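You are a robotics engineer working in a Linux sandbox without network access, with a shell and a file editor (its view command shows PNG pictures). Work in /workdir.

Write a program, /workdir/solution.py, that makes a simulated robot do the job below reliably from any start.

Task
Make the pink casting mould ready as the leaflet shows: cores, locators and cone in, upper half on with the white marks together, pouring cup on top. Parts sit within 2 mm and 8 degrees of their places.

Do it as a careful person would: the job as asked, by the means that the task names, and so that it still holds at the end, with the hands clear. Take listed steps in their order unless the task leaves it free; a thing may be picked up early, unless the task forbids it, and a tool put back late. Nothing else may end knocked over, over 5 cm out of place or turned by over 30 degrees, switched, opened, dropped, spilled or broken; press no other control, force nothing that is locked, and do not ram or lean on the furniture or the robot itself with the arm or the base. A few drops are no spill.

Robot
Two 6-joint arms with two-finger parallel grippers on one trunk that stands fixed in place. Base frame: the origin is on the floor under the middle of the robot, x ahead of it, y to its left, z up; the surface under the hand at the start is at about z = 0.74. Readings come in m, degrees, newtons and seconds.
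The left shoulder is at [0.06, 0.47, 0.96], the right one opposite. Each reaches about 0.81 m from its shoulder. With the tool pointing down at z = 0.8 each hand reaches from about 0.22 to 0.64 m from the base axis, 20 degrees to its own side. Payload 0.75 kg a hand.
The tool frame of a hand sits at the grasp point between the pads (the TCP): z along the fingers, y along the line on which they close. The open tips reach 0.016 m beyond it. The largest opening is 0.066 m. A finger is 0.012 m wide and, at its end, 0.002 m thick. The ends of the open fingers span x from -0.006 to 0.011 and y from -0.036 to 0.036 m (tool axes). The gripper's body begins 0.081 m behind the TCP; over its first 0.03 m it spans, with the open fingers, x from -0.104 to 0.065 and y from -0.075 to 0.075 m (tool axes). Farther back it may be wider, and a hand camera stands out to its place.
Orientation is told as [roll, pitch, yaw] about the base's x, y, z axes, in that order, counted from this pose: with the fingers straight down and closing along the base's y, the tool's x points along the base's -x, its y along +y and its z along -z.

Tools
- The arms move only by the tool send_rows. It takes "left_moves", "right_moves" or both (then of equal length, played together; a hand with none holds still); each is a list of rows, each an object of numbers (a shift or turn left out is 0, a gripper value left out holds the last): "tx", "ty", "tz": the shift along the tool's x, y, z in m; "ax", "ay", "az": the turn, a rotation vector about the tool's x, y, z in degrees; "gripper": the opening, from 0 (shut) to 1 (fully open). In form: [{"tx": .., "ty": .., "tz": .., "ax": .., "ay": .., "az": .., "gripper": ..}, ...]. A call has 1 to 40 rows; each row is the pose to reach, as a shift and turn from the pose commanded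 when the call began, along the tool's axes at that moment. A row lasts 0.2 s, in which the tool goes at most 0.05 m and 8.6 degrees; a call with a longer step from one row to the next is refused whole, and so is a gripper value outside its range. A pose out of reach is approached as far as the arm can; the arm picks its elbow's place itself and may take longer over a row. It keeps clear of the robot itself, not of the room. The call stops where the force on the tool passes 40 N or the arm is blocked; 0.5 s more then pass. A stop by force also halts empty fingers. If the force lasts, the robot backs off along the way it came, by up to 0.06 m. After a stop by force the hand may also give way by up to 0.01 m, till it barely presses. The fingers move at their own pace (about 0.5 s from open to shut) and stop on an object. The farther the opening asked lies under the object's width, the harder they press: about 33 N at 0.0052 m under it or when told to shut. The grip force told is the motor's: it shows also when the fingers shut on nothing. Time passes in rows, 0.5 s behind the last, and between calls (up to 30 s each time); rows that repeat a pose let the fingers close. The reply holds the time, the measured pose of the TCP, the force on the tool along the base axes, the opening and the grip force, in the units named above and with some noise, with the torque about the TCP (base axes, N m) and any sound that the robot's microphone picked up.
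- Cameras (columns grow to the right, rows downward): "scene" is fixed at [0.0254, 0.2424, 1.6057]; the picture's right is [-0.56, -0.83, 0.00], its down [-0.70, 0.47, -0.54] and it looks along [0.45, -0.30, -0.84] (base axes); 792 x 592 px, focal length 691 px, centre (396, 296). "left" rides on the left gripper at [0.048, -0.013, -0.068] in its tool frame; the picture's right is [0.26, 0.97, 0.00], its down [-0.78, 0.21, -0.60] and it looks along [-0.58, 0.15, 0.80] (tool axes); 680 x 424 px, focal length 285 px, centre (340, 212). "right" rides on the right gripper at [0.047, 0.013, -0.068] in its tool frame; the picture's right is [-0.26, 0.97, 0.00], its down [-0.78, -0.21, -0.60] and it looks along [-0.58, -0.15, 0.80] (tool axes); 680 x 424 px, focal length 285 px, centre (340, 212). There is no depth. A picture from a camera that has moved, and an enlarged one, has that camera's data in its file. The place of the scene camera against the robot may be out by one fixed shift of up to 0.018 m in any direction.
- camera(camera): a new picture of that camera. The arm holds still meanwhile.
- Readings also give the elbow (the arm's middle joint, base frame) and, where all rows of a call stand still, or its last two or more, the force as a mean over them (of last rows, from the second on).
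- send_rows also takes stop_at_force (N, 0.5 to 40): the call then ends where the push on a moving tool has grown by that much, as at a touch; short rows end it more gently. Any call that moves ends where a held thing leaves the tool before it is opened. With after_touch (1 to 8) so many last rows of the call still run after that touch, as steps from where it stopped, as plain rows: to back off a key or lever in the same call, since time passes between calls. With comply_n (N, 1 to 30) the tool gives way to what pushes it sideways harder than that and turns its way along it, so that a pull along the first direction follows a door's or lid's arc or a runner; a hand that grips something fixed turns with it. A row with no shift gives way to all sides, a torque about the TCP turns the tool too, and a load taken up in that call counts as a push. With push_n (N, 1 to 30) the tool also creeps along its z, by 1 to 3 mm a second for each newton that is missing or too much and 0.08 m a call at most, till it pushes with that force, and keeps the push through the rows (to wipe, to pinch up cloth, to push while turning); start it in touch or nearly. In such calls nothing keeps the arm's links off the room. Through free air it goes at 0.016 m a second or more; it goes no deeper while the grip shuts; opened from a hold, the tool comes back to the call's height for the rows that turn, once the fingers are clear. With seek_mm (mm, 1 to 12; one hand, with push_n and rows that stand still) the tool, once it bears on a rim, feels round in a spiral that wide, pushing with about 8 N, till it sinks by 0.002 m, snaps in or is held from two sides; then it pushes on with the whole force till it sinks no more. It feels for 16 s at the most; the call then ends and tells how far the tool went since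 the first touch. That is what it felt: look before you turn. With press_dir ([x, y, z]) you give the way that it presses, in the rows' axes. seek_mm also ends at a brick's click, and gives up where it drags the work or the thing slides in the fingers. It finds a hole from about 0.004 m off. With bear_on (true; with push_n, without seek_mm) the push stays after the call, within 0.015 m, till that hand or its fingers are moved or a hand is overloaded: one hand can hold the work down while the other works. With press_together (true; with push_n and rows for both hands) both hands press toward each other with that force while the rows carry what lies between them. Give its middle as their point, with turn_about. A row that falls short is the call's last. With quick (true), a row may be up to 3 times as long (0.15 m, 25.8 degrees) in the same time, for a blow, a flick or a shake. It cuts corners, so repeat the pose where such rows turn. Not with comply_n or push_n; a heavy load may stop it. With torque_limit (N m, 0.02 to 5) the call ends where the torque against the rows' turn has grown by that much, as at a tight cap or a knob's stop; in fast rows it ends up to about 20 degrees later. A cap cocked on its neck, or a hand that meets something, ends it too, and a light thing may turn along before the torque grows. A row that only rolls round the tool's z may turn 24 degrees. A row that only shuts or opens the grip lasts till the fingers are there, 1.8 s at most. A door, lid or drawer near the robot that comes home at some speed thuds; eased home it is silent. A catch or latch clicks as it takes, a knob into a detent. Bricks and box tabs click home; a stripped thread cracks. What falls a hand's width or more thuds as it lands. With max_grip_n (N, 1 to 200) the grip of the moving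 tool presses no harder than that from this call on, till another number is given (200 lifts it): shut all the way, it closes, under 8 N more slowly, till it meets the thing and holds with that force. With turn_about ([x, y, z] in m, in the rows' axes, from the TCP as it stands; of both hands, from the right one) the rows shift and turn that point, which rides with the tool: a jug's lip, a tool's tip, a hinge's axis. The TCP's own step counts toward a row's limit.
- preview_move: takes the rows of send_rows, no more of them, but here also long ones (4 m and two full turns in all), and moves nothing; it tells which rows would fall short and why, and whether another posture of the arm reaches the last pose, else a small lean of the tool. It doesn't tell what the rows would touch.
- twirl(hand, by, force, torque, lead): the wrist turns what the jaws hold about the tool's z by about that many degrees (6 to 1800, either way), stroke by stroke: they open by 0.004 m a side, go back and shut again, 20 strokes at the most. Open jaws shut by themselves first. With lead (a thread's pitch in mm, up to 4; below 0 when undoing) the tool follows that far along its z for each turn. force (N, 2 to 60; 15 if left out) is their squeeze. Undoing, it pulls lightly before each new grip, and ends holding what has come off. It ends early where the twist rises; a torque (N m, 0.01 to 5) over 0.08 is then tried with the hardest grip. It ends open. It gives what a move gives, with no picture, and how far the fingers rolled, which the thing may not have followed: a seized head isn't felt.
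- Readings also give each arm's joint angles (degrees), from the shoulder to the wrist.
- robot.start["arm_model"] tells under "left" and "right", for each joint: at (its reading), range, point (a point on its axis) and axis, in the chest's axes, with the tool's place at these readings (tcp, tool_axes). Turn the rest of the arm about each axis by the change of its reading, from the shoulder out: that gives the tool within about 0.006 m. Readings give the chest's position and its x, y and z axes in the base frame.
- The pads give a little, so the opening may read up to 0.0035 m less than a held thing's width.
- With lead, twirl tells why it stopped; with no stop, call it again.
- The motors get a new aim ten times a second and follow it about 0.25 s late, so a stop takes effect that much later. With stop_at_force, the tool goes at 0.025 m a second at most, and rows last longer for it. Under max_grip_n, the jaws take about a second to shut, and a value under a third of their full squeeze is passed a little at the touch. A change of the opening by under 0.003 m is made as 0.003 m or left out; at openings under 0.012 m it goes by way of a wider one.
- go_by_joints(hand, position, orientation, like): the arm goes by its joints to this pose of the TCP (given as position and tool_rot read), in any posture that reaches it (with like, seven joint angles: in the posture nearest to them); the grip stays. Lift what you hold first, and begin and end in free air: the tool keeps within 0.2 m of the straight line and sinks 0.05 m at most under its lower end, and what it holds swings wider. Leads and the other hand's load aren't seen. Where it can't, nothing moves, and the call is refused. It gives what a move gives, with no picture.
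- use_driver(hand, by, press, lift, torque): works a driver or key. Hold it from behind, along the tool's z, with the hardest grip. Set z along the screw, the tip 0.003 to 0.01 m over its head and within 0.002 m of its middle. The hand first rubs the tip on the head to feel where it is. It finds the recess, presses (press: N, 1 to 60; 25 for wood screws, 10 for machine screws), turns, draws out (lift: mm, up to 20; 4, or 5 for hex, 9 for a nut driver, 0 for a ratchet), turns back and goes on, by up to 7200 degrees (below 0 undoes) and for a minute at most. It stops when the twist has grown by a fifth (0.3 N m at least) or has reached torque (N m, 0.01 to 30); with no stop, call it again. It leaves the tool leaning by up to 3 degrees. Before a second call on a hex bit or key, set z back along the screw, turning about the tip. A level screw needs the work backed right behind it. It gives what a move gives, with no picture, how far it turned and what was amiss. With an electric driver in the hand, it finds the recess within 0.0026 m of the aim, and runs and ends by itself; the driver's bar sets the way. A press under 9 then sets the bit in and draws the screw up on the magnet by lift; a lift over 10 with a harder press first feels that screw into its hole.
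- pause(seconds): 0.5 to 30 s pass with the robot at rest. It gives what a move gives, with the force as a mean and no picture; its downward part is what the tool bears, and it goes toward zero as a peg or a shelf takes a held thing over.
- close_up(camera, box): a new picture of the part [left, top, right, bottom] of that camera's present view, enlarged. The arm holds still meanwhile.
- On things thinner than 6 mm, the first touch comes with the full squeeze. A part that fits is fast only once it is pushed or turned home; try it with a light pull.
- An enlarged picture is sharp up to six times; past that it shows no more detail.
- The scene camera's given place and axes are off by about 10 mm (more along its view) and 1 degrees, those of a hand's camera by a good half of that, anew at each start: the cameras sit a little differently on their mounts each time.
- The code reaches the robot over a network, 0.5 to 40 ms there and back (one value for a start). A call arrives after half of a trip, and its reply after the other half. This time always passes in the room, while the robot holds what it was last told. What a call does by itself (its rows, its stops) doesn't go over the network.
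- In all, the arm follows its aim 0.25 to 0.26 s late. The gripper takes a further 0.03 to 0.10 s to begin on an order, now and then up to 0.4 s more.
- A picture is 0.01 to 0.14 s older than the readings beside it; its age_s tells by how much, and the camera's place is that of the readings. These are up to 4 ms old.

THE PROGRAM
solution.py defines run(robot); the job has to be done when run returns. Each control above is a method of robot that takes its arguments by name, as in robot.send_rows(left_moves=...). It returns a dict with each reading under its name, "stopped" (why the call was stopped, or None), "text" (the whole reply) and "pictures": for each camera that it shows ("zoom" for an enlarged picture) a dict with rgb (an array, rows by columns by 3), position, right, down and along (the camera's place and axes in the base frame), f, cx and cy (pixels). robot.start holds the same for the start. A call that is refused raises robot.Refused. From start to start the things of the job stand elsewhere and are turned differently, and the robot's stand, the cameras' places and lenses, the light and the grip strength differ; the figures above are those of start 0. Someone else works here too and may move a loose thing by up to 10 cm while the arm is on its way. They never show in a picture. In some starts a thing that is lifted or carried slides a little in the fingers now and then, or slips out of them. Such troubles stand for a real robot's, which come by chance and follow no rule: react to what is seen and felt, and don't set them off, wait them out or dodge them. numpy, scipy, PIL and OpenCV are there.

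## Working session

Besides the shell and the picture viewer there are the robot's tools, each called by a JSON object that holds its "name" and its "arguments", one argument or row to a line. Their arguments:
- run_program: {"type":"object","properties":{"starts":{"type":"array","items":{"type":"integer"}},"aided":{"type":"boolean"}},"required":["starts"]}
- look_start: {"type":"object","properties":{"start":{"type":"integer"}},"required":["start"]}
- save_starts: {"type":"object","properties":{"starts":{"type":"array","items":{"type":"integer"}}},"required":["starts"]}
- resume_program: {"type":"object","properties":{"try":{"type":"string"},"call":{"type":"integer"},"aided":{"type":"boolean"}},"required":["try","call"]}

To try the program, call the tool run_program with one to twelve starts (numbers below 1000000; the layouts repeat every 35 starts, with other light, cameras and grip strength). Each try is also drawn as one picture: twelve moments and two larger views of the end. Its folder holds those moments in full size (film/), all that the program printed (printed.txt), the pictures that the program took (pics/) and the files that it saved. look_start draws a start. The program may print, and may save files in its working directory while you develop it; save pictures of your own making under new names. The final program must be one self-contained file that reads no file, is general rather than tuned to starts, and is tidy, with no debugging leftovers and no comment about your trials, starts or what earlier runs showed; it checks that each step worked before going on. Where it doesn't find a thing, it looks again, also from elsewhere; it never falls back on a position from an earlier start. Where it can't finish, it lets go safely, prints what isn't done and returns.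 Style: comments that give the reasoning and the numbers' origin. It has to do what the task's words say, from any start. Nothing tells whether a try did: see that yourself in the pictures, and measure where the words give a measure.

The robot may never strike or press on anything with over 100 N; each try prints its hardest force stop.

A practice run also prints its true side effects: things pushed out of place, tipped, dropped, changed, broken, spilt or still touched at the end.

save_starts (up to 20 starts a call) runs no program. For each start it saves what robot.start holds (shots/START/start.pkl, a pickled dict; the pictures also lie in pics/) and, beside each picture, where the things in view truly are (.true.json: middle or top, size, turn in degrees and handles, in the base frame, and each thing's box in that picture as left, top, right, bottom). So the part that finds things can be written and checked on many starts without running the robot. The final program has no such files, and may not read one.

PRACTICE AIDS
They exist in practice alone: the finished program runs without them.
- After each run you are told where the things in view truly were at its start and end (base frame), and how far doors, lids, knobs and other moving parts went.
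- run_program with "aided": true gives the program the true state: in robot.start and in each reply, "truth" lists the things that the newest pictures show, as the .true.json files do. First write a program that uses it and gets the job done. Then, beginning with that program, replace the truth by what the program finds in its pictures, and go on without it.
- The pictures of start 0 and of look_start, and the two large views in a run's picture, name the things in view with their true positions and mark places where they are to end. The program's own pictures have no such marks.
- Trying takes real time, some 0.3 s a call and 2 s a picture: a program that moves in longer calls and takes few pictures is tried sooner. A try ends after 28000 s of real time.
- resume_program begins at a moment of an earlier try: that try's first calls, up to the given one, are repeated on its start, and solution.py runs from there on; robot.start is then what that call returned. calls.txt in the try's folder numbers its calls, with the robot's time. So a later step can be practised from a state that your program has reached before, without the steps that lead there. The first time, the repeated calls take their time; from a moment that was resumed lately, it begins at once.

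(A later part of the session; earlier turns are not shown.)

{"name": "run_program", "arguments": {
  "starts": [15,17,19,28,29,30,32,33,34,2],
  "aided": true
}}

```text
start 15: the program ran to its end; ended at 1239 s after 777 calls; force stops 0; side effects: none; picture: runs/019_start15/film.png
truly, at the start (base frame, m): lower mould half middle [0.41, -0.023, 0.762], turned -90.0 degrees; drop core middle [0.332, 0.112, 0.763], turned -80.0 degrees; drop core middle [0.274, 0.093, 0.745], turned 98.0 degrees; drop core middle [0.353, 0.206, 0.763], turned -18.0 degrees; drop core middle [0.273, -0.076, 0.751], turned 107.0 degrees; round core middle [0.54, -0.052, 0.751], turned 31.0 degrees; round core middle [0.32, 0.218, 0.763], turned 128.0 degrees; round core middle [0.43, 0.272, 0.763], turned 51.0 degrees; round core middle [0.434, 0.112, 0.763], turned -90.0 degrees; domed locator middle [0.448, 0.208, 0.762], turned -1.0 degrees; domed locator middle [0.382, 0.112, 0.762], turned -90.0 degrees; domed locator middle [0.297, 0.159, 0.762], turned -27.0 degrees; spreader cone middle [0.562, -0.007, 0.75], turned -33.0 degrees; upper mould half middle [0.32, -0.258, 0.773], turned 95.0 degrees; pouring cup middle [0.48, 0.257, 0.775], turned -90.0 degrees; mould board middle [0.41, -0.023, 0.753], turned -90.0 degrees
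truly, at the end (base frame, m): lower mould half middle [0.41, -0.025, 0.762], turned -90.0 degrees; spreader cone middle [0.411, -0.025, 0.778], turned -151.0 degrees; upper mould half middle [0.41, -0.024, 0.793], turned -90.0 degrees; pouring cup middle [0.41, -0.024, 0.823], turned 106.0 degrees; folded work t-shirt middle [0.422, 0.491, 0.769], turned -89.0 degrees; folded work t-shirt middle [0.428, 0.483, 0.749], turned -91.0 degrees; polishing cloth middle [0.458, -0.497, 0.756], its own corners [[0.374, -0.463, 0.741], [0.354, -0.545, 0.742], [0.524, -0.495, 0.741], [0.495, -0.372, 0.741]], 32% lying open
149 ASIDE cone
156 LOSE cone [ 321. -132.  762.] lean 137
283 STOPPED send_rows stopped in row 3 (left hand): the held thing left the tool; the commande
284 restate left [-0.  -1.3 -0.4  0.   0.2 -0.2]
285 NO GRIP gap 0.0
285 LOSE drop core [270.  90. 762.] lean 89
296 STOPPED send_rows stopped in row 3 (left hand): the held thing left the tool; the commande
777 END 2164s cpu 75s pics 213 c1 d1.1 d1 d1 d1.1 d1 r1 r1 r1.1 r1 l1 l1.1 l1.1 l1.1 l1.1 u1.1

start 17: the program ran to its end; ended at 986 s after 622 calls; force stops 0; side effects: none; picture: runs/019_start17/film.png
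truly, at the start (base frame, m): lower mould half middle [0.46, -0.073, 0.762], turned -90.0 degrees; drop core middle [0.382, 0.062, 0.763], turned -80.0 degrees; drop core middle [0.542, 0.097, 0.763], turned 138.0 degrees; drop core middle [0.344, 0.129, 0.763], turned 174.0 degrees; drop core middle [0.45, 0.107, 0.763], turned 103.0 degrees; round core middle [0.346, 0.007, 0.763], turned -2.0 degrees; round core middle [0.478, 0.234, 0.763], turned -118.0 degrees; round core middle [0.607, 0.158, 0.747], turned -91.0 degrees; round core middle [0.484, 0.062, 0.763], turned -90.0 degrees; domed locator middle [0.371, 0.204, 0.762], turned -98.0 degrees; domed locator middle [0.432, 0.062, 0.762], turned -90.0 degrees; domed locator middle [0.332, 0.049, 0.75], turned 100.0 degrees; spreader cone middle [0.595, 0.103, 0.757], turned 83.0 degrees; upper mould half middle [0.466, -0.273, 0.773], turned -180.0 degrees; pouring cup middle [0.53, 0.207, 0.775], turned -90.0 degrees; mould board middle [0.46, -0.073, 0.753], turned -90.0 degrees
truly, at the end (base frame, m): lower mould half middle [0.464, -0.075, 0.762], turned -91.0 degrees; spreader cone middle [0.464, -0.076, 0.778], turned 59.0 degrees; upper mould half middle [0.465, -0.075, 0.793], turned -91.0 degrees; pouring cup middle [0.464, -0.075, 0.823], turned -51.0 degrees; folded work t-shirt middle [0.472, 0.441, 0.769], turned -89.0 degrees; folded work t-shirt middle [0.478, 0.433, 0.749], turned -91.0 degrees; polishing cloth middle [0.508, -0.547, 0.756], its own corners [[0.424, -0.513, 0.741], [0.404, -0.595, 0.742], [0.574, -0.545, 0.741], [0.545, -0.422, 0.741]], 32% lying open
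186   seated drop core False 0.52 0.71 0.2 3.1 TRUE [ 2.9 -2.7  1. ] t7
186 LOSE drop core [422. -33. 773.] lean 0
246   confirm drop core 0.02 False [ 0.5  0.  -0.   0.   0.  -1.6] TRUE [-32.5  54.7   0. ] t0
246 LOSE drop core [542. 103. 763.] lean 0
622 END 1845s cpu 31s pics 180 c1.1 d1.1 d3.2 d1 d1 r1 r1 r1 r1.1 l1.1 l1 l1 u2.2 p1

start 19: the program ran to its end; ended at 1286 s after 784 calls; force stops 0; side effects: none; picture: runs/019_start19/film.png
truly, at the start (base frame, m): lower mould half middle [0.46, -0.073, 0.762], turned -90.0 degrees; drop core middle [0.382, 0.062, 0.763], turned -80.0 degrees; drop core middle [0.607, -0.099, 0.749], turned 110.0 degrees; drop core middle [0.606, 0.235, 0.749], turned 77.0 degrees; drop core middle [0.606, -0.04, 0.749], turned -89.0 degrees; round core middle [0.367, 0.093, 0.763], turned -138.0 degrees; round core middle [0.394, 0.211, 0.763], turned -9.0 degrees; round core middle [0.576, 0.144, 0.763], turned 105.0 degrees; round core middle [0.484, 0.062, 0.763], turned -90.0 degrees; domed locator middle [0.504, 0.146, 0.762], turned 34.0 degrees; domed locator middle [0.432, 0.062, 0.762], turned -90.0 degrees; domed locator middle [0.322, 0.008, 0.75], turned 22.0 degrees; spreader cone middle [0.575, 0.078, 0.764], turned 128.0 degrees; upper mould half middle [0.514, -0.287, 0.773], turned -100.0 degrees; pouring cup middle [0.53, 0.207, 0.775], turned -90.0 degrees; mould board middle [0.46, -0.073, 0.753], turned -90.0 degrees
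truly, at the end (base frame, m): lower mould half middle [0.459, -0.075, 0.762], turned -90.0 degrees; spreader cone middle [0.459, -0.075, 0.778], turned 115.0 degrees; upper mould half middle [0.459, -0.074, 0.793], turned -90.0 degrees; pouring cup middle [0.459, -0.074, 0.823], turned -55.0 degrees; folded work t-shirt middle [0.472, 0.441, 0.769], turned -89.0 degrees; folded work t-shirt middle [0.478, 0.433, 0.749], turned -91.0 degrees; polishing cloth middle [0.508, -0.547, 0.756], its own corners [[0.424, -0.513, 0.741], [0.404, -0.595, 0.742], [0.574, -0.545, 0.741], [0.545, -0.422, 0.741]], 32% lying open
170 ASIDE drop core
176 LOSE drop core [ 410. -208.  758.] lean 90
235 CANNOT PUT
237 ASIDE drop core
243 LOSE drop core [281.  90. 751.] lean 0
375 ASIDE drop core
382 LOSE drop core [ 412. -207.  763.] lean 90
784 END 2166s cpu 71s pics 211 c1 d1 d1.1 d1 d1 d1 r1 r1 r1 r1 l1.1 l1.1 l2.1 u2.1 p1

start 28: the program ran to its end; ended at 866 s after 537 calls; force stops 0; side effects: none; picture: runs/019_start28/film.png
truly, at the start (base frame, m): lower mould half middle [0.458, -0.075, 0.762], turned -90.0 degrees; drop core middle [0.393, 0.048, 0.763], turned 8.0 degrees; drop core middle [0.345, -0.013, 0.763], turned -85.0 degrees; drop core middle [0.35, 0.142, 0.763], turned -71.0 degrees; drop core middle [0.362, 0.109, 0.763], turned 78.0 degrees; round core middle [0.571, -0.067, 0.763], turned -28.0 degrees; round core middle [0.325, 0.191, 0.747], turned -90.0 degrees; round core middle [0.517, 0.147, 0.763], turned -143.0 degrees; round core middle [0.482, 0.06, 0.763], turned -90.0 degrees; domed locator middle [0.398, 0.13, 0.762], turned -104.0 degrees; domed locator middle [0.444, 0.069, 0.762], turned -117.0 degrees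; domed locator middle [0.292, -0.116, 0.747], turned -50.0 degrees; spreader cone middle [0.527, 0.053, 0.764], turned -80.0 degrees; upper mould half middle [0.511, -0.301, 0.773], turned 84.0 degrees; pouring cup middle [0.527, 0.205, 0.775], turned -90.0 degrees; mould board middle [0.458, -0.075, 0.753], turned -90.0 degrees
truly, at the end (base frame, m): lower mould half middle [0.458, -0.075, 0.762], turned -90.0 degrees; upper mould half middle [0.458, -0.075, 0.793], turned -90.0 degrees; pouring cup middle [0.458, -0.074, 0.823], turned -135.0 degrees; folded work t-shirt middle [0.472, 0.441, 0.769], turned -89.0 degrees; folded work t-shirt middle [0.478, 0.433, 0.749], turned -91.0 degrees; polishing cloth middle [0.508, -0.547, 0.756], its own corners [[0.424, -0.513, 0.741], [0.404, -0.595, 0.742], [0.574, -0.545, 0.741], [0.545, -0.422, 0.741]], 32% lying open
537 END 1482s cpu 27s pics 160 c1 d1 d1 d1 d1 r1 r1 r1.1 r1 l1.1 l1.1 l1 u1 p1

start 29: the program ran to its end; ended at 861 s after 572 calls; force stops 0; side effects: none; picture: runs/019_start29/film.png
truly, at the start (base frame, m): lower mould half middle [0.41, -0.073, 0.762], turned -90.0 degrees; drop core middle [0.321, 0.048, 0.763], turned 86.0 degrees; drop core middle [0.297, -0.077, 0.763], turned -57.0 degrees; drop core middle [0.324, 0.142, 0.763], turned 140.0 degrees; drop core middle [0.511, 0.057, 0.763], turned 9.0 degrees; round core middle [0.274, 0.033, 0.751], turned -58.0 degrees; round core middle [0.413, 0.158, 0.763], turned 124.0 degrees; round core middle [0.282, 0.242, 0.751], turned -6.0 degrees; round core middle [0.356, 0.046, 0.763], turned 126.0 degrees; domed locator middle [0.367, 0.157, 0.762], turned -170.0 degrees; domed locator middle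 [0.397, 0.076, 0.762], turned -64.0 degrees; domed locator middle [0.529, 0.1, 0.762], turned 178.0 degrees; spreader cone middle [0.34, 0.089, 0.764], turned -133.0 degrees; upper mould half middle [0.41, -0.298, 0.773], turned -55.0 degrees; pouring cup middle [0.48, 0.162, 0.775], turned 119.0 degrees; folded work t-shirt middle [0.422, 0.441, 0.769], turned -89.0 degrees
truly, at the end (base frame, m): lower mould half middle [0.411, -0.073, 0.762], turned -90.0 degrees; spreader cone middle [0.411, -0.073, 0.778], turned -124.0 degrees; upper mould half middle [0.411, -0.072, 0.793], turned -90.0 degrees; pouring cup middle [0.41, -0.072, 0.823], turned 166.0 degrees; folded work t-shirt middle [0.422, 0.441, 0.769], turned -89.0 degrees; folded work t-shirt middle [0.428, 0.433, 0.749], turned -91.0 degrees; polishing cloth middle [0.458, -0.547, 0.756], its own corners [[0.374, -0.513, 0.741], [0.354, -0.595, 0.742], [0.524, -0.545, 0.741], [0.495, -0.422, 0.741]], 32% lying open
446 ASIDE locator
453 LOSE locator [ 330. -200.  762.] lean 0
522 STOPPED send_rows stopped in row 6 (left hand): the held thing left the tool; the commande
523 restate left [ 0.  -1.5 -0.6 -0.   0.5  0.4]
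524 NO GRIP gap 0.0
572 END 1482s cpu 29s pics 176 c1 d1 d2 d1 d2.1 r1 r1 r1.1 r1 l1 l1 l0 l1 u1 p1

start 30: the program ran to its end; ended at 1170 s after 737 calls; force stops 0; side effects: none; picture: runs/019_start30/film.png
truly, at the start (base frame, m): lower mould half middle [0.41, -0.023, 0.762], turned -90.0 degrees; drop core middle [0.332, 0.112, 0.763], turned -80.0 degrees; drop core middle [0.272, 0.067, 0.745], turned 90.0 degrees; drop core middle [0.428, 0.236, 0.763], turned 122.0 degrees; drop core middle [0.482, 0.154, 0.763], turned 80.0 degrees; round core middle [0.291, -0.101, 0.763], turned 45.0 degrees; round core middle [0.439, 0.278, 0.763], turned 128.0 degrees; round core middle [0.298, 0.278, 0.763], turned 86.0 degrees; round core middle [0.427, 0.102, 0.763], turned 73.0 degrees; domed locator middle [0.308, 0.176, 0.762], turned -106.0 degrees; domed locator middle [0.382, 0.112, 0.762], turned -90.0 degrees; domed locator middle [0.295, 0.011, 0.762], turned 161.0 degrees; spreader cone middle [0.525, 0.137, 0.764], turned 64.0 degrees; upper mould half middle [0.41, -0.248, 0.773], turned -55.0 degrees; pouring cup middle [0.529, 0.248, 0.775], turned 36.0 degrees; mould board middle [0.41, -0.023, 0.753], turned -90.0 degrees
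truly, at the end (base frame, m): lower mould half middle [0.405, -0.014, 0.762], turned -91.0 degrees; spreader cone middle [0.405, -0.014, 0.778], turned 32.0 degrees; upper mould half middle [0.404, -0.013, 0.793], turned -91.0 degrees; pouring cup middle [0.404, -0.013, 0.823], turned -15.0 degrees; folded work t-shirt middle [0.422, 0.491, 0.769], turned -89.0 degrees; folded work t-shirt middle [0.428, 0.483, 0.749], turned -91.0 degrees; polishing cloth middle [0.458, -0.497, 0.756], its own corners [[0.374, -0.463, 0.741], [0.354, -0.545, 0.742], [0.524, -0.495, 0.741], [0.495, -0.372, 0.741]], 32% lying open
200   seated drop core False 0.38 0.54 0.2 2.8 TRUE [ 0.5 -0.9  2. ] t8
200 LOSE drop core [374.  12. 773.] lean 0
219   learn left [-5.8  6.6 -0.   0.1  0.1 -0.1] False
287 ASIDE drop core
293 LOSE drop core [351. 148. 764.] lean 90
320 STOPPED send_rows stopped in row 5 (left hand): the held thing left the tool; the commande
321 restate left [ 0.  -1.4 -0.5 -0.1  0.1  0.4]
737 END 2093s cpu 57s pics 211 c1.1 d1.1 d1 d1 d1 d1 r1 r1.1 r1 r1.1 l1 l1 l1.1 l1.1 l1 u3.2 p

start 32: the program ran to its end; ended at 1305 s after 783 calls; force stops 0; side effects: none; picture: runs/019_start32/film.png
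truly, at the start (base frame, m): lower mould half middle [0.46, -0.073, 0.762], turned -90.0 degrees; drop core middle [0.382, 0.062, 0.763], turned -80.0 degrees; drop core middle [0.321, 0.026, 0.751], turned -76.0 degrees; drop core middle [0.356, 0.237, 0.763], turned -76.0 degrees; drop core middle [0.328, -0.02, 0.745], turned 87.0 degrees; round core middle [0.523, 0.062, 0.763], turned 21.0 degrees; round core middle [0.479, 0.205, 0.763], turned 120.0 degrees; round core middle [0.312, 0.149, 0.747], turned -91.0 degrees; round core middle [0.484, 0.062, 0.763], turned -90.0 degrees; domed locator middle [0.43, 0.233, 0.762], turned 85.0 degrees; domed locator middle [0.432, 0.062, 0.762], turned -90.0 degrees; domed locator middle [0.488, -0.196, 0.762], turned -130.0 degrees; spreader cone middle [0.434, 0.102, 0.764], turned -91.0 degrees; upper mould half middle [0.509, -0.322, 0.773], turned -92.0 degrees; pouring cup middle [0.568, 0.182, 0.775], turned 117.0 degrees; mould board middle [0.46, -0.073, 0.753], turned -90.0 degrees
truly, at the end (base frame, m): lower mould half middle [0.459, -0.071, 0.762], turned -89.0 degrees; spreader cone middle [0.459, -0.071, 0.778], turned -132.0 degrees; upper mould half middle [0.459, -0.07, 0.793], turned -89.0 degrees; pouring cup middle [0.459, -0.071, 0.823], turned 114.0 degrees; folded work t-shirt middle [0.472, 0.441, 0.769], turned -89.0 degrees; folded work t-shirt middle [0.478, 0.433, 0.749], turned -91.0 degrees; polishing cloth middle [0.508, -0.547, 0.756], its own corners [[0.424, -0.513, 0.741], [0.404, -0.595, 0.742], [0.574, -0.545, 0.741], [0.545, -0.422, 0.741]], 32% lying open
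181 missing {'round core': 1, 'pouring cup': 1}
216 STOPPED send_rows stopped in row 16 (left hand): the held thing left the tool; the command
217 restate left [ 0.  -1.7 -0.6  0.1  0.2  0. ]
218 NO GRIP gap 0.0
218 LOSE drop core [424. -35. 762.] lean 1
354 ASIDE drop core
361 LOSE drop core [ 280. -130.  747.] lean 90
783 END 2033s cpu 66s pics 222 c1.1 d1 d1 d1 d1 r1.1 r1 r1 r1 l1.1 l1 l1 u1 p1

start 33: the program ran to its end; ended at 881 s after 542 calls; force stops 0; side effects: none; picture: runs/019_start33/film.png
truly, at the start (base frame, m): lower mould half middle [0.46, -0.023, 0.762], turned -90.0 degrees; drop core middle [0.382, 0.112, 0.763], turned -80.0 degrees; drop core middle [0.342, 0.153, 0.763], turned 109.0 degrees; drop core middle [0.538, 0.203, 0.763], turned -48.0 degrees; drop core middle [0.571, 0.16, 0.763], turned -173.0 degrees; round core middle [0.322, 0.077, 0.747], turned -89.0 degrees; round core middle [0.39, 0.244, 0.763], turned -70.0 degrees; round core middle [0.497, 0.221, 0.763], turned 13.0 degrees; round core middle [0.468, 0.09, 0.763], turned -36.0 degrees; domed locator middle [0.431, 0.282, 0.762], turned 129.0 degrees; domed locator middle [0.432, 0.112, 0.762], turned -90.0 degrees; domed locator middle [0.627, -0.073, 0.747], turned 118.0 degrees; spreader cone middle [0.542, 0.109, 0.764], turned -46.0 degrees; upper mould half middle [0.493, -0.262, 0.773], turned 95.0 degrees; pouring cup middle [0.562, 0.269, 0.775], turned -176.0 degrees; mould board middle [0.46, -0.023, 0.753], turned -90.0 degrees
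truly, at the end (base frame, m): lower mould half middle [0.462, -0.019, 0.762], turned -89.0 degrees; spreader cone middle [0.462, -0.02, 0.778], turned -146.0 degrees; upper mould half middle [0.462, -0.02, 0.793], turned -89.0 degrees; pouring cup middle [0.462, -0.019, 0.823], turned -142.0 degrees; folded work t-shirt middle [0.472, 0.491, 0.769], turned -89.0 degrees; folded work t-shirt middle [0.478, 0.483, 0.749], turned -91.0 degrees; polishing cloth middle [0.508, -0.497, 0.756], its own corners [[0.424, -0.463, 0.741], [0.404, -0.545, 0.742], [0.574, -0.495, 0.741], [0.545, -0.372, 0.741]], 32% lying open
151   confirm cone 0.05 False [3.3 0.7 0.4 0.  0.  0. ] TRUE [-42.   78.9  -0.4] t0
151 LOSE cone [547. 108. 764.] lean 0
334   learn left [ 2.9  2.5 -0.2 -0.1 -0.2 -1.1] False
436 ASIDE locator
443 LOSE locator [ 380. -210.  759.] lean 90
476   learn right [ 1.9  1.4 -0.2  0.  -0.   1.7] False
542 END 1701s cpu 31s pics 168 c1.1 d1.1 d1 d1 d1 r1 r1.1 r1 r1 l1 l1.1 l1.1 u1 p1

start 34: the program ran to its end; ended at 1020 s after 672 calls; force stops 0; side effects: none; picture: runs/019_start34/film.png
truly, at the start (base frame, m): lower mould half middle [0.41, -0.023, 0.762], turned -90.0 degrees; drop core middle [0.332, 0.112, 0.763], turned -80.0 degrees; drop core middle [0.558, 0.093, 0.745], turned -89.0 degrees; drop core middle [0.305, 0.247, 0.763], turned -49.0 degrees; drop core middle [0.436, 0.159, 0.763], turned -90.0 degrees; round core middle [0.291, 0.009, 0.763], turned -29.0 degrees; round core middle [0.362, 0.166, 0.763], turned -130.0 degrees; round core middle [0.529, 0.243, 0.763], turned 64.0 degrees; round core middle [0.451, 0.119, 0.763], turned -50.0 degrees; domed locator middle [0.366, 0.271, 0.762], turned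 91.0 degrees; domed locator middle [0.382, 0.112, 0.762], turned -90.0 degrees; domed locator middle [0.299, 0.126, 0.762], turned -81.0 degrees; spreader cone middle [0.569, -0.096, 0.75], turned 128.0 degrees; upper mould half middle [0.455, -0.228, 0.773], turned 179.0 degrees; pouring cup middle [0.432, 0.214, 0.775], turned -144.0 degrees; mould board middle [0.41, -0.023, 0.753], turned -90.0 degrees
truly, at the end (base frame, m): lower mould half middle [0.414, -0.022, 0.762], turned -91.0 degrees; spreader cone middle [0.414, -0.023, 0.778], turned -21.0 degrees; upper mould half middle [0.414, -0.023, 0.793], turned -91.0 degrees; pouring cup middle [0.414, -0.023, 0.823], turned 138.0 degrees; folded work t-shirt middle [0.422, 0.491, 0.769], turned -89.0 degrees; polishing cloth middle [0.458, -0.497, 0.756], its own corners [[0.374, -0.463, 0.741], [0.354, -0.545, 0.742], [0.524, -0.495, 0.741], [0.495, -0.372, 0.741]], 32% lying open
183   learn right [ 2.7  4.  -0.5  0.1  0.  -1. ] False
338   seated drop core False 0.14 0.44 0.2 4.2 TRUE [0.4 0.1 2. ] t8
338 LOSE drop core [445. -54. 773.] lean 0
565 LOSE locator [481. -45. 776.] lean 0
672 END 1842s cpu 43s pics 193 c1.1 d1.1 d1 d1.1 d1.1 d1 r1 r1 r2.2 r1 l1 l1 l1.1 l1 u1.1 p1

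start 2: the program ran to its end; ended at 1108 s after 671 calls; force stops 0; side effects: none; picture: runs/019_start2/film.png
truly, at the start (base frame, m): lower mould half middle [0.41, -0.073, 0.762], turned -90.0 degrees; drop core middle [0.331, 0.075, 0.763], turned -133.0 degrees; drop core middle [0.267, -0.084, 0.749], turned -89.0 degrees; drop core middle [0.41, 0.125, 0.763], turned -25.0 degrees; drop core middle [0.265, 0.035, 0.749], turned -92.0 degrees; round core middle [0.454, 0.104, 0.763], turned -131.0 degrees; round core middle [0.526, 0.202, 0.763], turned -110.0 degrees; round core middle [0.293, 0.184, 0.763], turned -124.0 degrees; round core middle [0.454, 0.054, 0.763], turned 50.0 degrees; domed locator middle [0.281, 0.128, 0.75], turned -147.0 degrees; domed locator middle [0.382, 0.062, 0.762], turned -90.0 degrees; domed locator middle [0.523, -0.104, 0.762], turned -52.0 degrees; spreader cone middle [0.545, 0.062, 0.757], turned -93.0 degrees; upper mould half middle [0.41, -0.298, 0.773], turned -55.0 degrees; pouring cup middle [0.453, 0.19, 0.775], turned 114.0 degrees; mould board middle [0.41, -0.073, 0.753], turned -90.0 degrees
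truly, at the end (base frame, m): lower mould half middle [0.413, -0.076, 0.762], turned -88.0 degrees; spreader cone middle [0.413, -0.076, 0.778], turned -116.0 degrees; upper mould half middle [0.414, -0.076, 0.793], turned -88.0 degrees; pouring cup middle [0.414, -0.076, 0.823], turned 57.0 degrees; folded work t-shirt middle [0.422, 0.441, 0.769], turned -89.0 degrees; folded work t-shirt middle [0.428, 0.433, 0.749], turned -91.0 degrees; polishing cloth middle [0.458, -0.547, 0.756], its own corners [[0.374, -0.513, 0.741], [0.354, -0.595, 0.742], [0.524, -0.545, 0.741], [0.495, -0.422, 0.741]], 32% lying open
186 STOPPED send_rows stopped in row 5 (right hand): the held thing left the tool; the command
187 restate right [ 0.  -1.7 -0.5  0.2  0.2 -0.3]
188 NO GRIP gap 0.0
188 LOSE drop core [339. -21. 762.] lean 73
305 ASIDE drop core
311 LOSE drop core [391. 158. 765.] lean 90
512   learn left [ 4.1 -0.1 -0.2 -0.2 -0.   2. ] False
671 END 1863s cpu 62s pics 182 c1 d1 d1.1 d1 d1.1 r1 r1 r1 r2.1 l1 l1 l1.1 u2 p1
```

```bash
cd /workdir; ./py exp/an4.py 019 | grep -v "True  (array.*) end -\?0\.. t[0-3] "; for r in runs/019_*; do echo $r; grep -h "seated.*False\|ASIDE\|STOPPED.*left the\|CANNOT\|confirm.*False" $r/log.txt | cut -c1-110; done
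```

```text
cone n 10 direct ok 5 direct fail 0 seek ok 5 seek fail 0
drop n 48 direct ok 32 direct fail 2 seek ok 10 seek fail 4
locator n 36 direct ok 18 direct fail 1 seek ok 16 seek fail 1
pouring n 10 direct ok 10 direct fail 0 seek ok 0 seek fail 0
round n 42 direct ok 30 direct fail 1 seek ok 10 seek fail 1
upper n 15 direct ok 5 direct fail 3 seek ok 5 seek fail 2
drop     off 0.4 z  7.5 calls 5  40d False None end 5.3 t1 019_start17 213
drop     off 2.4 z 10.3 calls 5   4u False None end 10.3 t1 019_start29 213
locator  off 2.8 z  6.1 calls 5  10u False None end 6.1 t0 019_start19 687
round    off 2.5 z 10.1 calls 3  34d False None end 10.1 t0 019_start2 496
upper    off 1.1 z 10.2 calls 5  10u False None end 9.4 t0 019_start2 625
upper    off 2.8 z 13.7 calls 5  25u False None end 13.7 t0 019_start30 673
upper    off 3.5 z 13.6 calls 5  25u False None end 13.6 t0 019_start19 728
cone     off 0.4 z  4.9 calls 2  10d True  (array([-1.2,  1.5, -5.9]), 11) end -1.0 t0 019_start30 172
cone     off 0.4 z  5.0 calls 5  30d True  (array([ 0.7, -0.5, -4. ]), 7) end 1.0 t9 019_start32 203
drop     off 0.3 z  8.1 calls 3  16d True  (array([-1. ,  0.6, -6.3]), 6) end 0.9 t8 019_start17 182
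drop     off 0.4 z  8.5 calls 4  19u True  (array([-3.2, -1.7, -8.3]), 19) end 0.2 t177 019_start2 395
drop     off 0.4 z  8.1 calls 2   1d True  (array([-1.4,  1.7, -5.7]), 7) end 1.2 t8 019_start30 196
drop     off 1.0 z 11.2 calls 3  40u False (array([ 4.4, -7.6, -3.3]), 19) end 8.0 t3 019_start15 417
drop     off 1.2 z  9.8 calls 3  24d True  (array([ 0.8, -0.3, -7.8]), 11) end 1.5 t8 019_start34 334
drop     off 1.4 z  9.6 calls 2  15d True  (array([ 1. , -1.2, -9.8]), 11) end -0.2 t179 019_start34 306
drop     off 1.6 z  9.9 calls 5  31d False (array([-0.1,  0.3, -3.2]), 18) end 6.3 t15 019_start29 279
drop     off 1.9 z  9.7 calls 5  40d False (array([ 5.4, -9.6,  0.1]), 12) end 9.8 t0 019_start17 225
drop     off 2.2 z 10.1 calls 5  15d False (array([-4.2,  3.3, -7.3]), 13) end 2.3 t44 019_start19 232
locator  off 0.0 z  5.0 calls 3   1u True  (array([-1. , -2.5, -7.6]), 16) end -2.6 t1 019_start19 617
locator  off 0.6 z  6.4 calls 5  25d True  (array([-2.4,  2.3, -5.5]), 11) end 0.9 t13 019_start15 629
locator  off 0.7 z  5.0 calls 3  50u True  (array([-0.2, -0.8, -3.8]), 12) end 1.2 t2 019_start28 416
locator  off 0.9 z  4.4 calls 5   6u True  (array([-1. ,  0.2, -3.6]), 8) end 0.8 t13 019_start15 670
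locator  off 1.3 z  6.3 calls 4  26d True  (array([-2.5,  3.2, -6.3]), 14) end 0.0 t26 019_start30 589
locator  off 1.4 z  5.6 calls 5  44u True  (array([-0.7,  1.3, -4.5]), 8) end 1.1 t4 019_start19 646
locator  off 1.7 z  5.8 calls 4  26d True  (array([-1.6,  1.8, -4.9]), 12) end 0.9 t14 019_start34 561
locator  off 2.3 z  6.4 calls 5  26d False (array([ 7.1, -8.7, -5. ]), 19) end 1.2 t1 019_start30 549
round    off 0.4 z  7.9 calls 5  20d True  (array([ 0.1, -1. , -7. ]), 4) end 1.0 t1 019_start34 461
round    off 0.6 z  7.5 calls 5  20u True  (array([-1.1,  4. , -8.8]), 19) end -1.3 t2 019_start32 472
round    off 0.8 z  8.2 calls 4  40u True  (array([ 0.2, -0. , -9.3]), 6) end -1.2 t1 019_start28 336
round    off 1.0 z  8.6 calls 5  30d True  (array([ 0.1,  0.1, -9.6]), 6) end -1.1 t1 019_start29 358
round    off 1.9 z  9.8 calls 3  20d False (array([ 1.5, -1.7, -7. ]), 15) end 2.2 t15 019_start34 448
round    off 1.9 z  8.3 calls 5   1d True  (array([  1. ,  -1.3, -11.6]), 13) end -3.2 t1 019_start30 416
upper    off 1.0 z 13.1 calls 3  25u True  (array([ -1.2,   0.6, -10.1]), 17) end 1.9 t1 019_start30 684
upper    off 1.1 z 11.0 calls 5  25u True  (array([ 0.4, -1.5, -6.9]), 8) end 3.8 t1 019_start34 631
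upper    off 1.7 z 12.5 calls 5  25u False (array([ 0.3, -1.1,  1.6]), 18) end 14.1 t2 019_start17 569
upper    off 1.8 z 11.4 calls 5  25u True  (array([ 1.2,  1.3, -9.1]), 15) end 1.9 t1 019_start17 582
upper    off 2.1 z 13.9 calls 5  25u False (array([ 2.4, -0.3, -2.4]), 18) end 11.6 t0 019_start30 664
runs/019_start15
 149 ASIDE cone
 283 STOPPED send_rows stopped in row 3 (left hand): the held thing left the tool; the commanded pose is now t
 296 STOPPED send_rows stopped in row 3 (left hand): the held thing left the tool; the commanded pose is now t
 309 ASIDE drop core
 343 ASIDE drop core
 420 CANNOT PUT
 637   seated locator False 0.64 0.94 0.6 2.7 TRUE [-0.9  2.2  1. ] t12
 674   seated locator False 0.40 0.97 0.6 3.9 TRUE [-1.6  1.4  1. ] t13
 679   seated locator False 0.48 0.91 0.5 2.6 TRUE [-1.6  1.6  1. ] t13
runs/019_start17
 186   seated drop core False 0.52 0.71 0.2 3.1 TRUE [ 2.9 -2.7  1. ] t7
 193   seated drop core False 0.01 0.12 0.3 2.5 TRUE [ 2.8 71.2  1. ] t7
 193   seated drop core False 0.09 0.13 0.2 2.4 TRUE [-70.8  71.3   1. ] t7
 193   seated drop core False 0.10 0.10 0.1 1.7 TRUE [-70.8  -2.2   1. ] t7
 193   seated round core False 0.12 0.17 0.2 2.1 TRUE [-58.   80.4 -10. ] t0
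 193   seated round core False 0.03 0.36 0.1 4.0 TRUE [-114.   136.5  -10. ] t0
 193   seated round core False 0.01 0.10 0.2 3.7 TRUE [-32.  135.6 -10. ] t0
 193   seated round core False 0.07 0.27 0.1 3.8 TRUE [ 23.9  79.5 -10. ] t0
 193   seated locator False 0.12 0.81 0.2 8.5 TRUE [-55.7 148.8 -26. ] t0
 193   seated locator False 0.09 0.16 0.1 8.0 TRUE [-100.4  161.9  -14. ] t0
 193   seated locator False 0.13 0.14 0.2 2.7 TRUE [-54.4  63.2 -14. ] t0
 246   confirm drop core 0.02 False [ 0.5  0.  -0.   0.   0.  -1.6] TRUE [-32.5  54.7   0. ] t0
runs/019_start19
 170 ASIDE drop core
 235 CANNOT PUT
 237 ASIDE drop core
 375 ASIDE drop core
 579   confirm locator 0.03 False [ 1.5 -2.  -0.   0.   0.   0. ] TRUE [72.1 86.2  0.1] t0
runs/019_start2
 186 STOPPED send_rows stopped in row 5 (right hand): the held thing left the tool; the commanded pose is now 
 305 ASIDE drop core
 518   seated locator False 0.16 0.92 0.1 7.9 TRUE [ 40.7 166.6 -14. ] t0
 518   seated locator False 0.24 0.24 0.4 1.4 TRUE [ 37.   -3.5 -14. ] t0
 518   seated locator False 0.11 0.73 0.0 8.9 TRUE [-55.1  65.1 -14. ] t0
runs/019_start28
runs/019_start29
 446 ASIDE locator
 522 STOPPED send_rows stopped in row 6 (left hand): the held thing left the tool; the commanded pose is now t
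runs/019_start30
 200   seated drop core False 0.38 0.54 0.2 2.8 TRUE [ 0.5 -0.9  2. ] t8
 205   seated drop core False -0.05 0.10 0.2 3.2 TRUE [ 1.5 72.4  2. ] t8
 205   seated drop core False -0.00 0.30 0.2 11.4 TRUE [-72.   72.9   2. ] t8
 205   seated drop core False 0.05 0.46 0.3 11.0 TRUE [-72.5  -0.6   2. ] t8
 205   seated drop core False 0.27 0.65 0.8 3.0 TRUE [ 1.  -1.1  2. ] t8
 205   seated round core False 0.19 0.24 0.2 1.5 TRUE [-62.5 -78.5 -10. ] t0
 205   seated round core False 0.06 0.28 0.3 4.1 TRUE [-118.1  -22.1  -10. ] t0
 205   seated round core False 0.06 0.36 0.4 5.1 TRUE [-38.5 125.3 -10. ] t0
 205   seated round core False 0.13 0.36 0.3 3.3 TRUE [ 17.1  68.9 -10. ] t0
 205   seated locator False 0.11 0.70 0.0 9.7 TRUE [-41.9  59.8 -14. ] t0
 205   seated locator False 0.13 0.13 0.1 3.5 TRUE [-99.7 161.8 -14. ] t0
 205   seated locator False 0.14 0.14 0.1 6.8 TRUE [-54.3  62.7 -14. ] t0
 287 ASIDE drop core
 320 STOPPED send_rows stopped in row 5 (left hand): the held thing left the tool; the commanded pose is now t
 552 CANNOT PUT
 554 ASIDE locator
 598   seated locator False 0.17 0.77 0.2 4.1 TRUE [-1.4  1.5  2. ] t26
 703 STOPPED send_rows stopped in row 6 (left hand): the held thing left the tool; the commanded pose is now t
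runs/019_start32
 216 STOPPED send_rows stopped in row 16 (left hand): the held thing left the tool; the commanded pose is now 
 225   seated drop core False -0.03 0.13 0.2 6.9 TRUE [-8.2 91.1 10. ] t0
 225   seated drop core False 0.07 0.20 0.1 3.3 TRUE [-81.8  91.1  10. ] t0
 225   seated drop core False 0.01 0.08 0.2 1.8 TRUE [-81.8  17.5  10. ] t0
 225   seated drop core False 0.06 0.18 0.4 6.5 TRUE [-8.2 17.6 10. ] t0
 225   seated round core False 0.20 0.23 0.3 1.3 TRUE [ 80.  135.3 -10. ] t0
 225   seated round core False 0.20 0.40 0.6 3.0 TRUE [ 24.  191.3 -10. ] t0
 225   seated round core False 0.06 0.24 0.2 2.3 TRUE [  7.  135.3 -10. ] t0
 225   seated round core False 0.03 0.10 0.1 6.4 TRUE [ 24.   79.3 -10. ] t0
 225   seated locator False 0.25 0.60 0.3 2.9 TRUE [100.3 -96.3 -14. ] t0
 225   seated locator False 0.14 0.56 0.1 4.8 TRUE [-44.4 -96.4 -14. ] t0
 225   seated locator False 0.27 0.41 0.7 2.1 TRUE [-54.3  63.  -14. ] t0
 354 ASIDE drop core
 728 STOPPED send_rows stopped in row 9 (left hand): the held thing left the tool; the commanded pose is now t
runs/019_start33
 151   confirm cone 0.05 False [3.3 0.7 0.4 0.  0.  0. ] TRUE [-42.   78.9  -0.4] t0
 436 ASIDE locator
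runs/019_start34
 338   seated drop core False 0.14 0.44 0.2 4.2 TRUE [0.4 0.1 2. ] t8
 343   seated drop core False 0.23 0.37 0.5 4.0 TRUE [0.4 0.5 2. ] t8
 343   seated round core False 0.06 0.29 0.3 2.6 TRUE [-65.2  28.8 -10. ] t0
 343   seated round core False 0.10 0.10 0.1 0.8 TRUE [-120.6   85.3  -10. ] t0
 343   seated round core False 0.04 0.16 0.3 9.6 TRUE [-17.2 139.9 -10. ] t0
 343   seated round core False 0.24 0.29 0.2 1.1 TRUE [ 38.3  83.3 -10. ] t0
 343   seated locator False 0.14 0.08 0.1 3.3 TRUE [ 42.4 158.  -14. ] t0
 343   seated locator False 0.05 0.26 0.1 2.0 TRUE [-102.3  159.4  -14. ] t0
 343   seated locator False 0.06 0.11 0.1 2.7 TRUE [-57.2  60.2 -14. ] t0
 570   seated locator False 0.67 0.93 0.8 2.7 TRUE [-0.1 -0.5  1. ] t13
```

```bash
cd /workdir && ls && wc -l src/*.py && cat build.py && ls runs | tail -30 && df -h . | tail -1
```

```text
build.py
cal1.py
cal2.py
cal3.py
core.py
dev.py
ed.py
exp
fing.py
geo1.py
lead1.py
lib.py
log.txt
montage.py
old
pics
py
runs
shots
show.py
shp.py
solution.py
src
start0
sv.py
t1.py
t2.py
t3.py
t4.py
trk.py
truth.py
v
   170 src/a_geometry.py
   155 src/b_shapes.py
   341 src/c_vision.py
   159 src/c_wparts.py
   319 src/d_arm.py
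   231 src/e_space.py
   200 src/f_plan.py
   374 src/g_scene.py
   310 src/h_job.py
  2259 total
"""build.py [experiment.py]: joins src/*.py into core.py, and with the job (or an experiment) into solution.py"""
import sys, glob
files=sorted(glob.glob('/workdir/src/*.py'))
core=''.join(open(f).read() for f in files)
open('/workdir/core.py','w').write(core)
open('/workdir/solution.py','w').write(core+''.join('\n\n'+open(f).read() for f in sys.argv[1:]))
017_start11
017_start16
017_start18
017_start20
017_start4
017_start6
017_start7
017_start9
018_start10
018_start13
018_start14
018_start15
018_start17
018_start19
018_start21
018_start22
018_start24
018_start25
018_start26
018_start27
019_start15
019_start17
019_start19
019_start2
019_start28
019_start29
019_start30
019_start32
019_start33
019_start34
/dev/vda        252G  5.2G   76G   7% /
```

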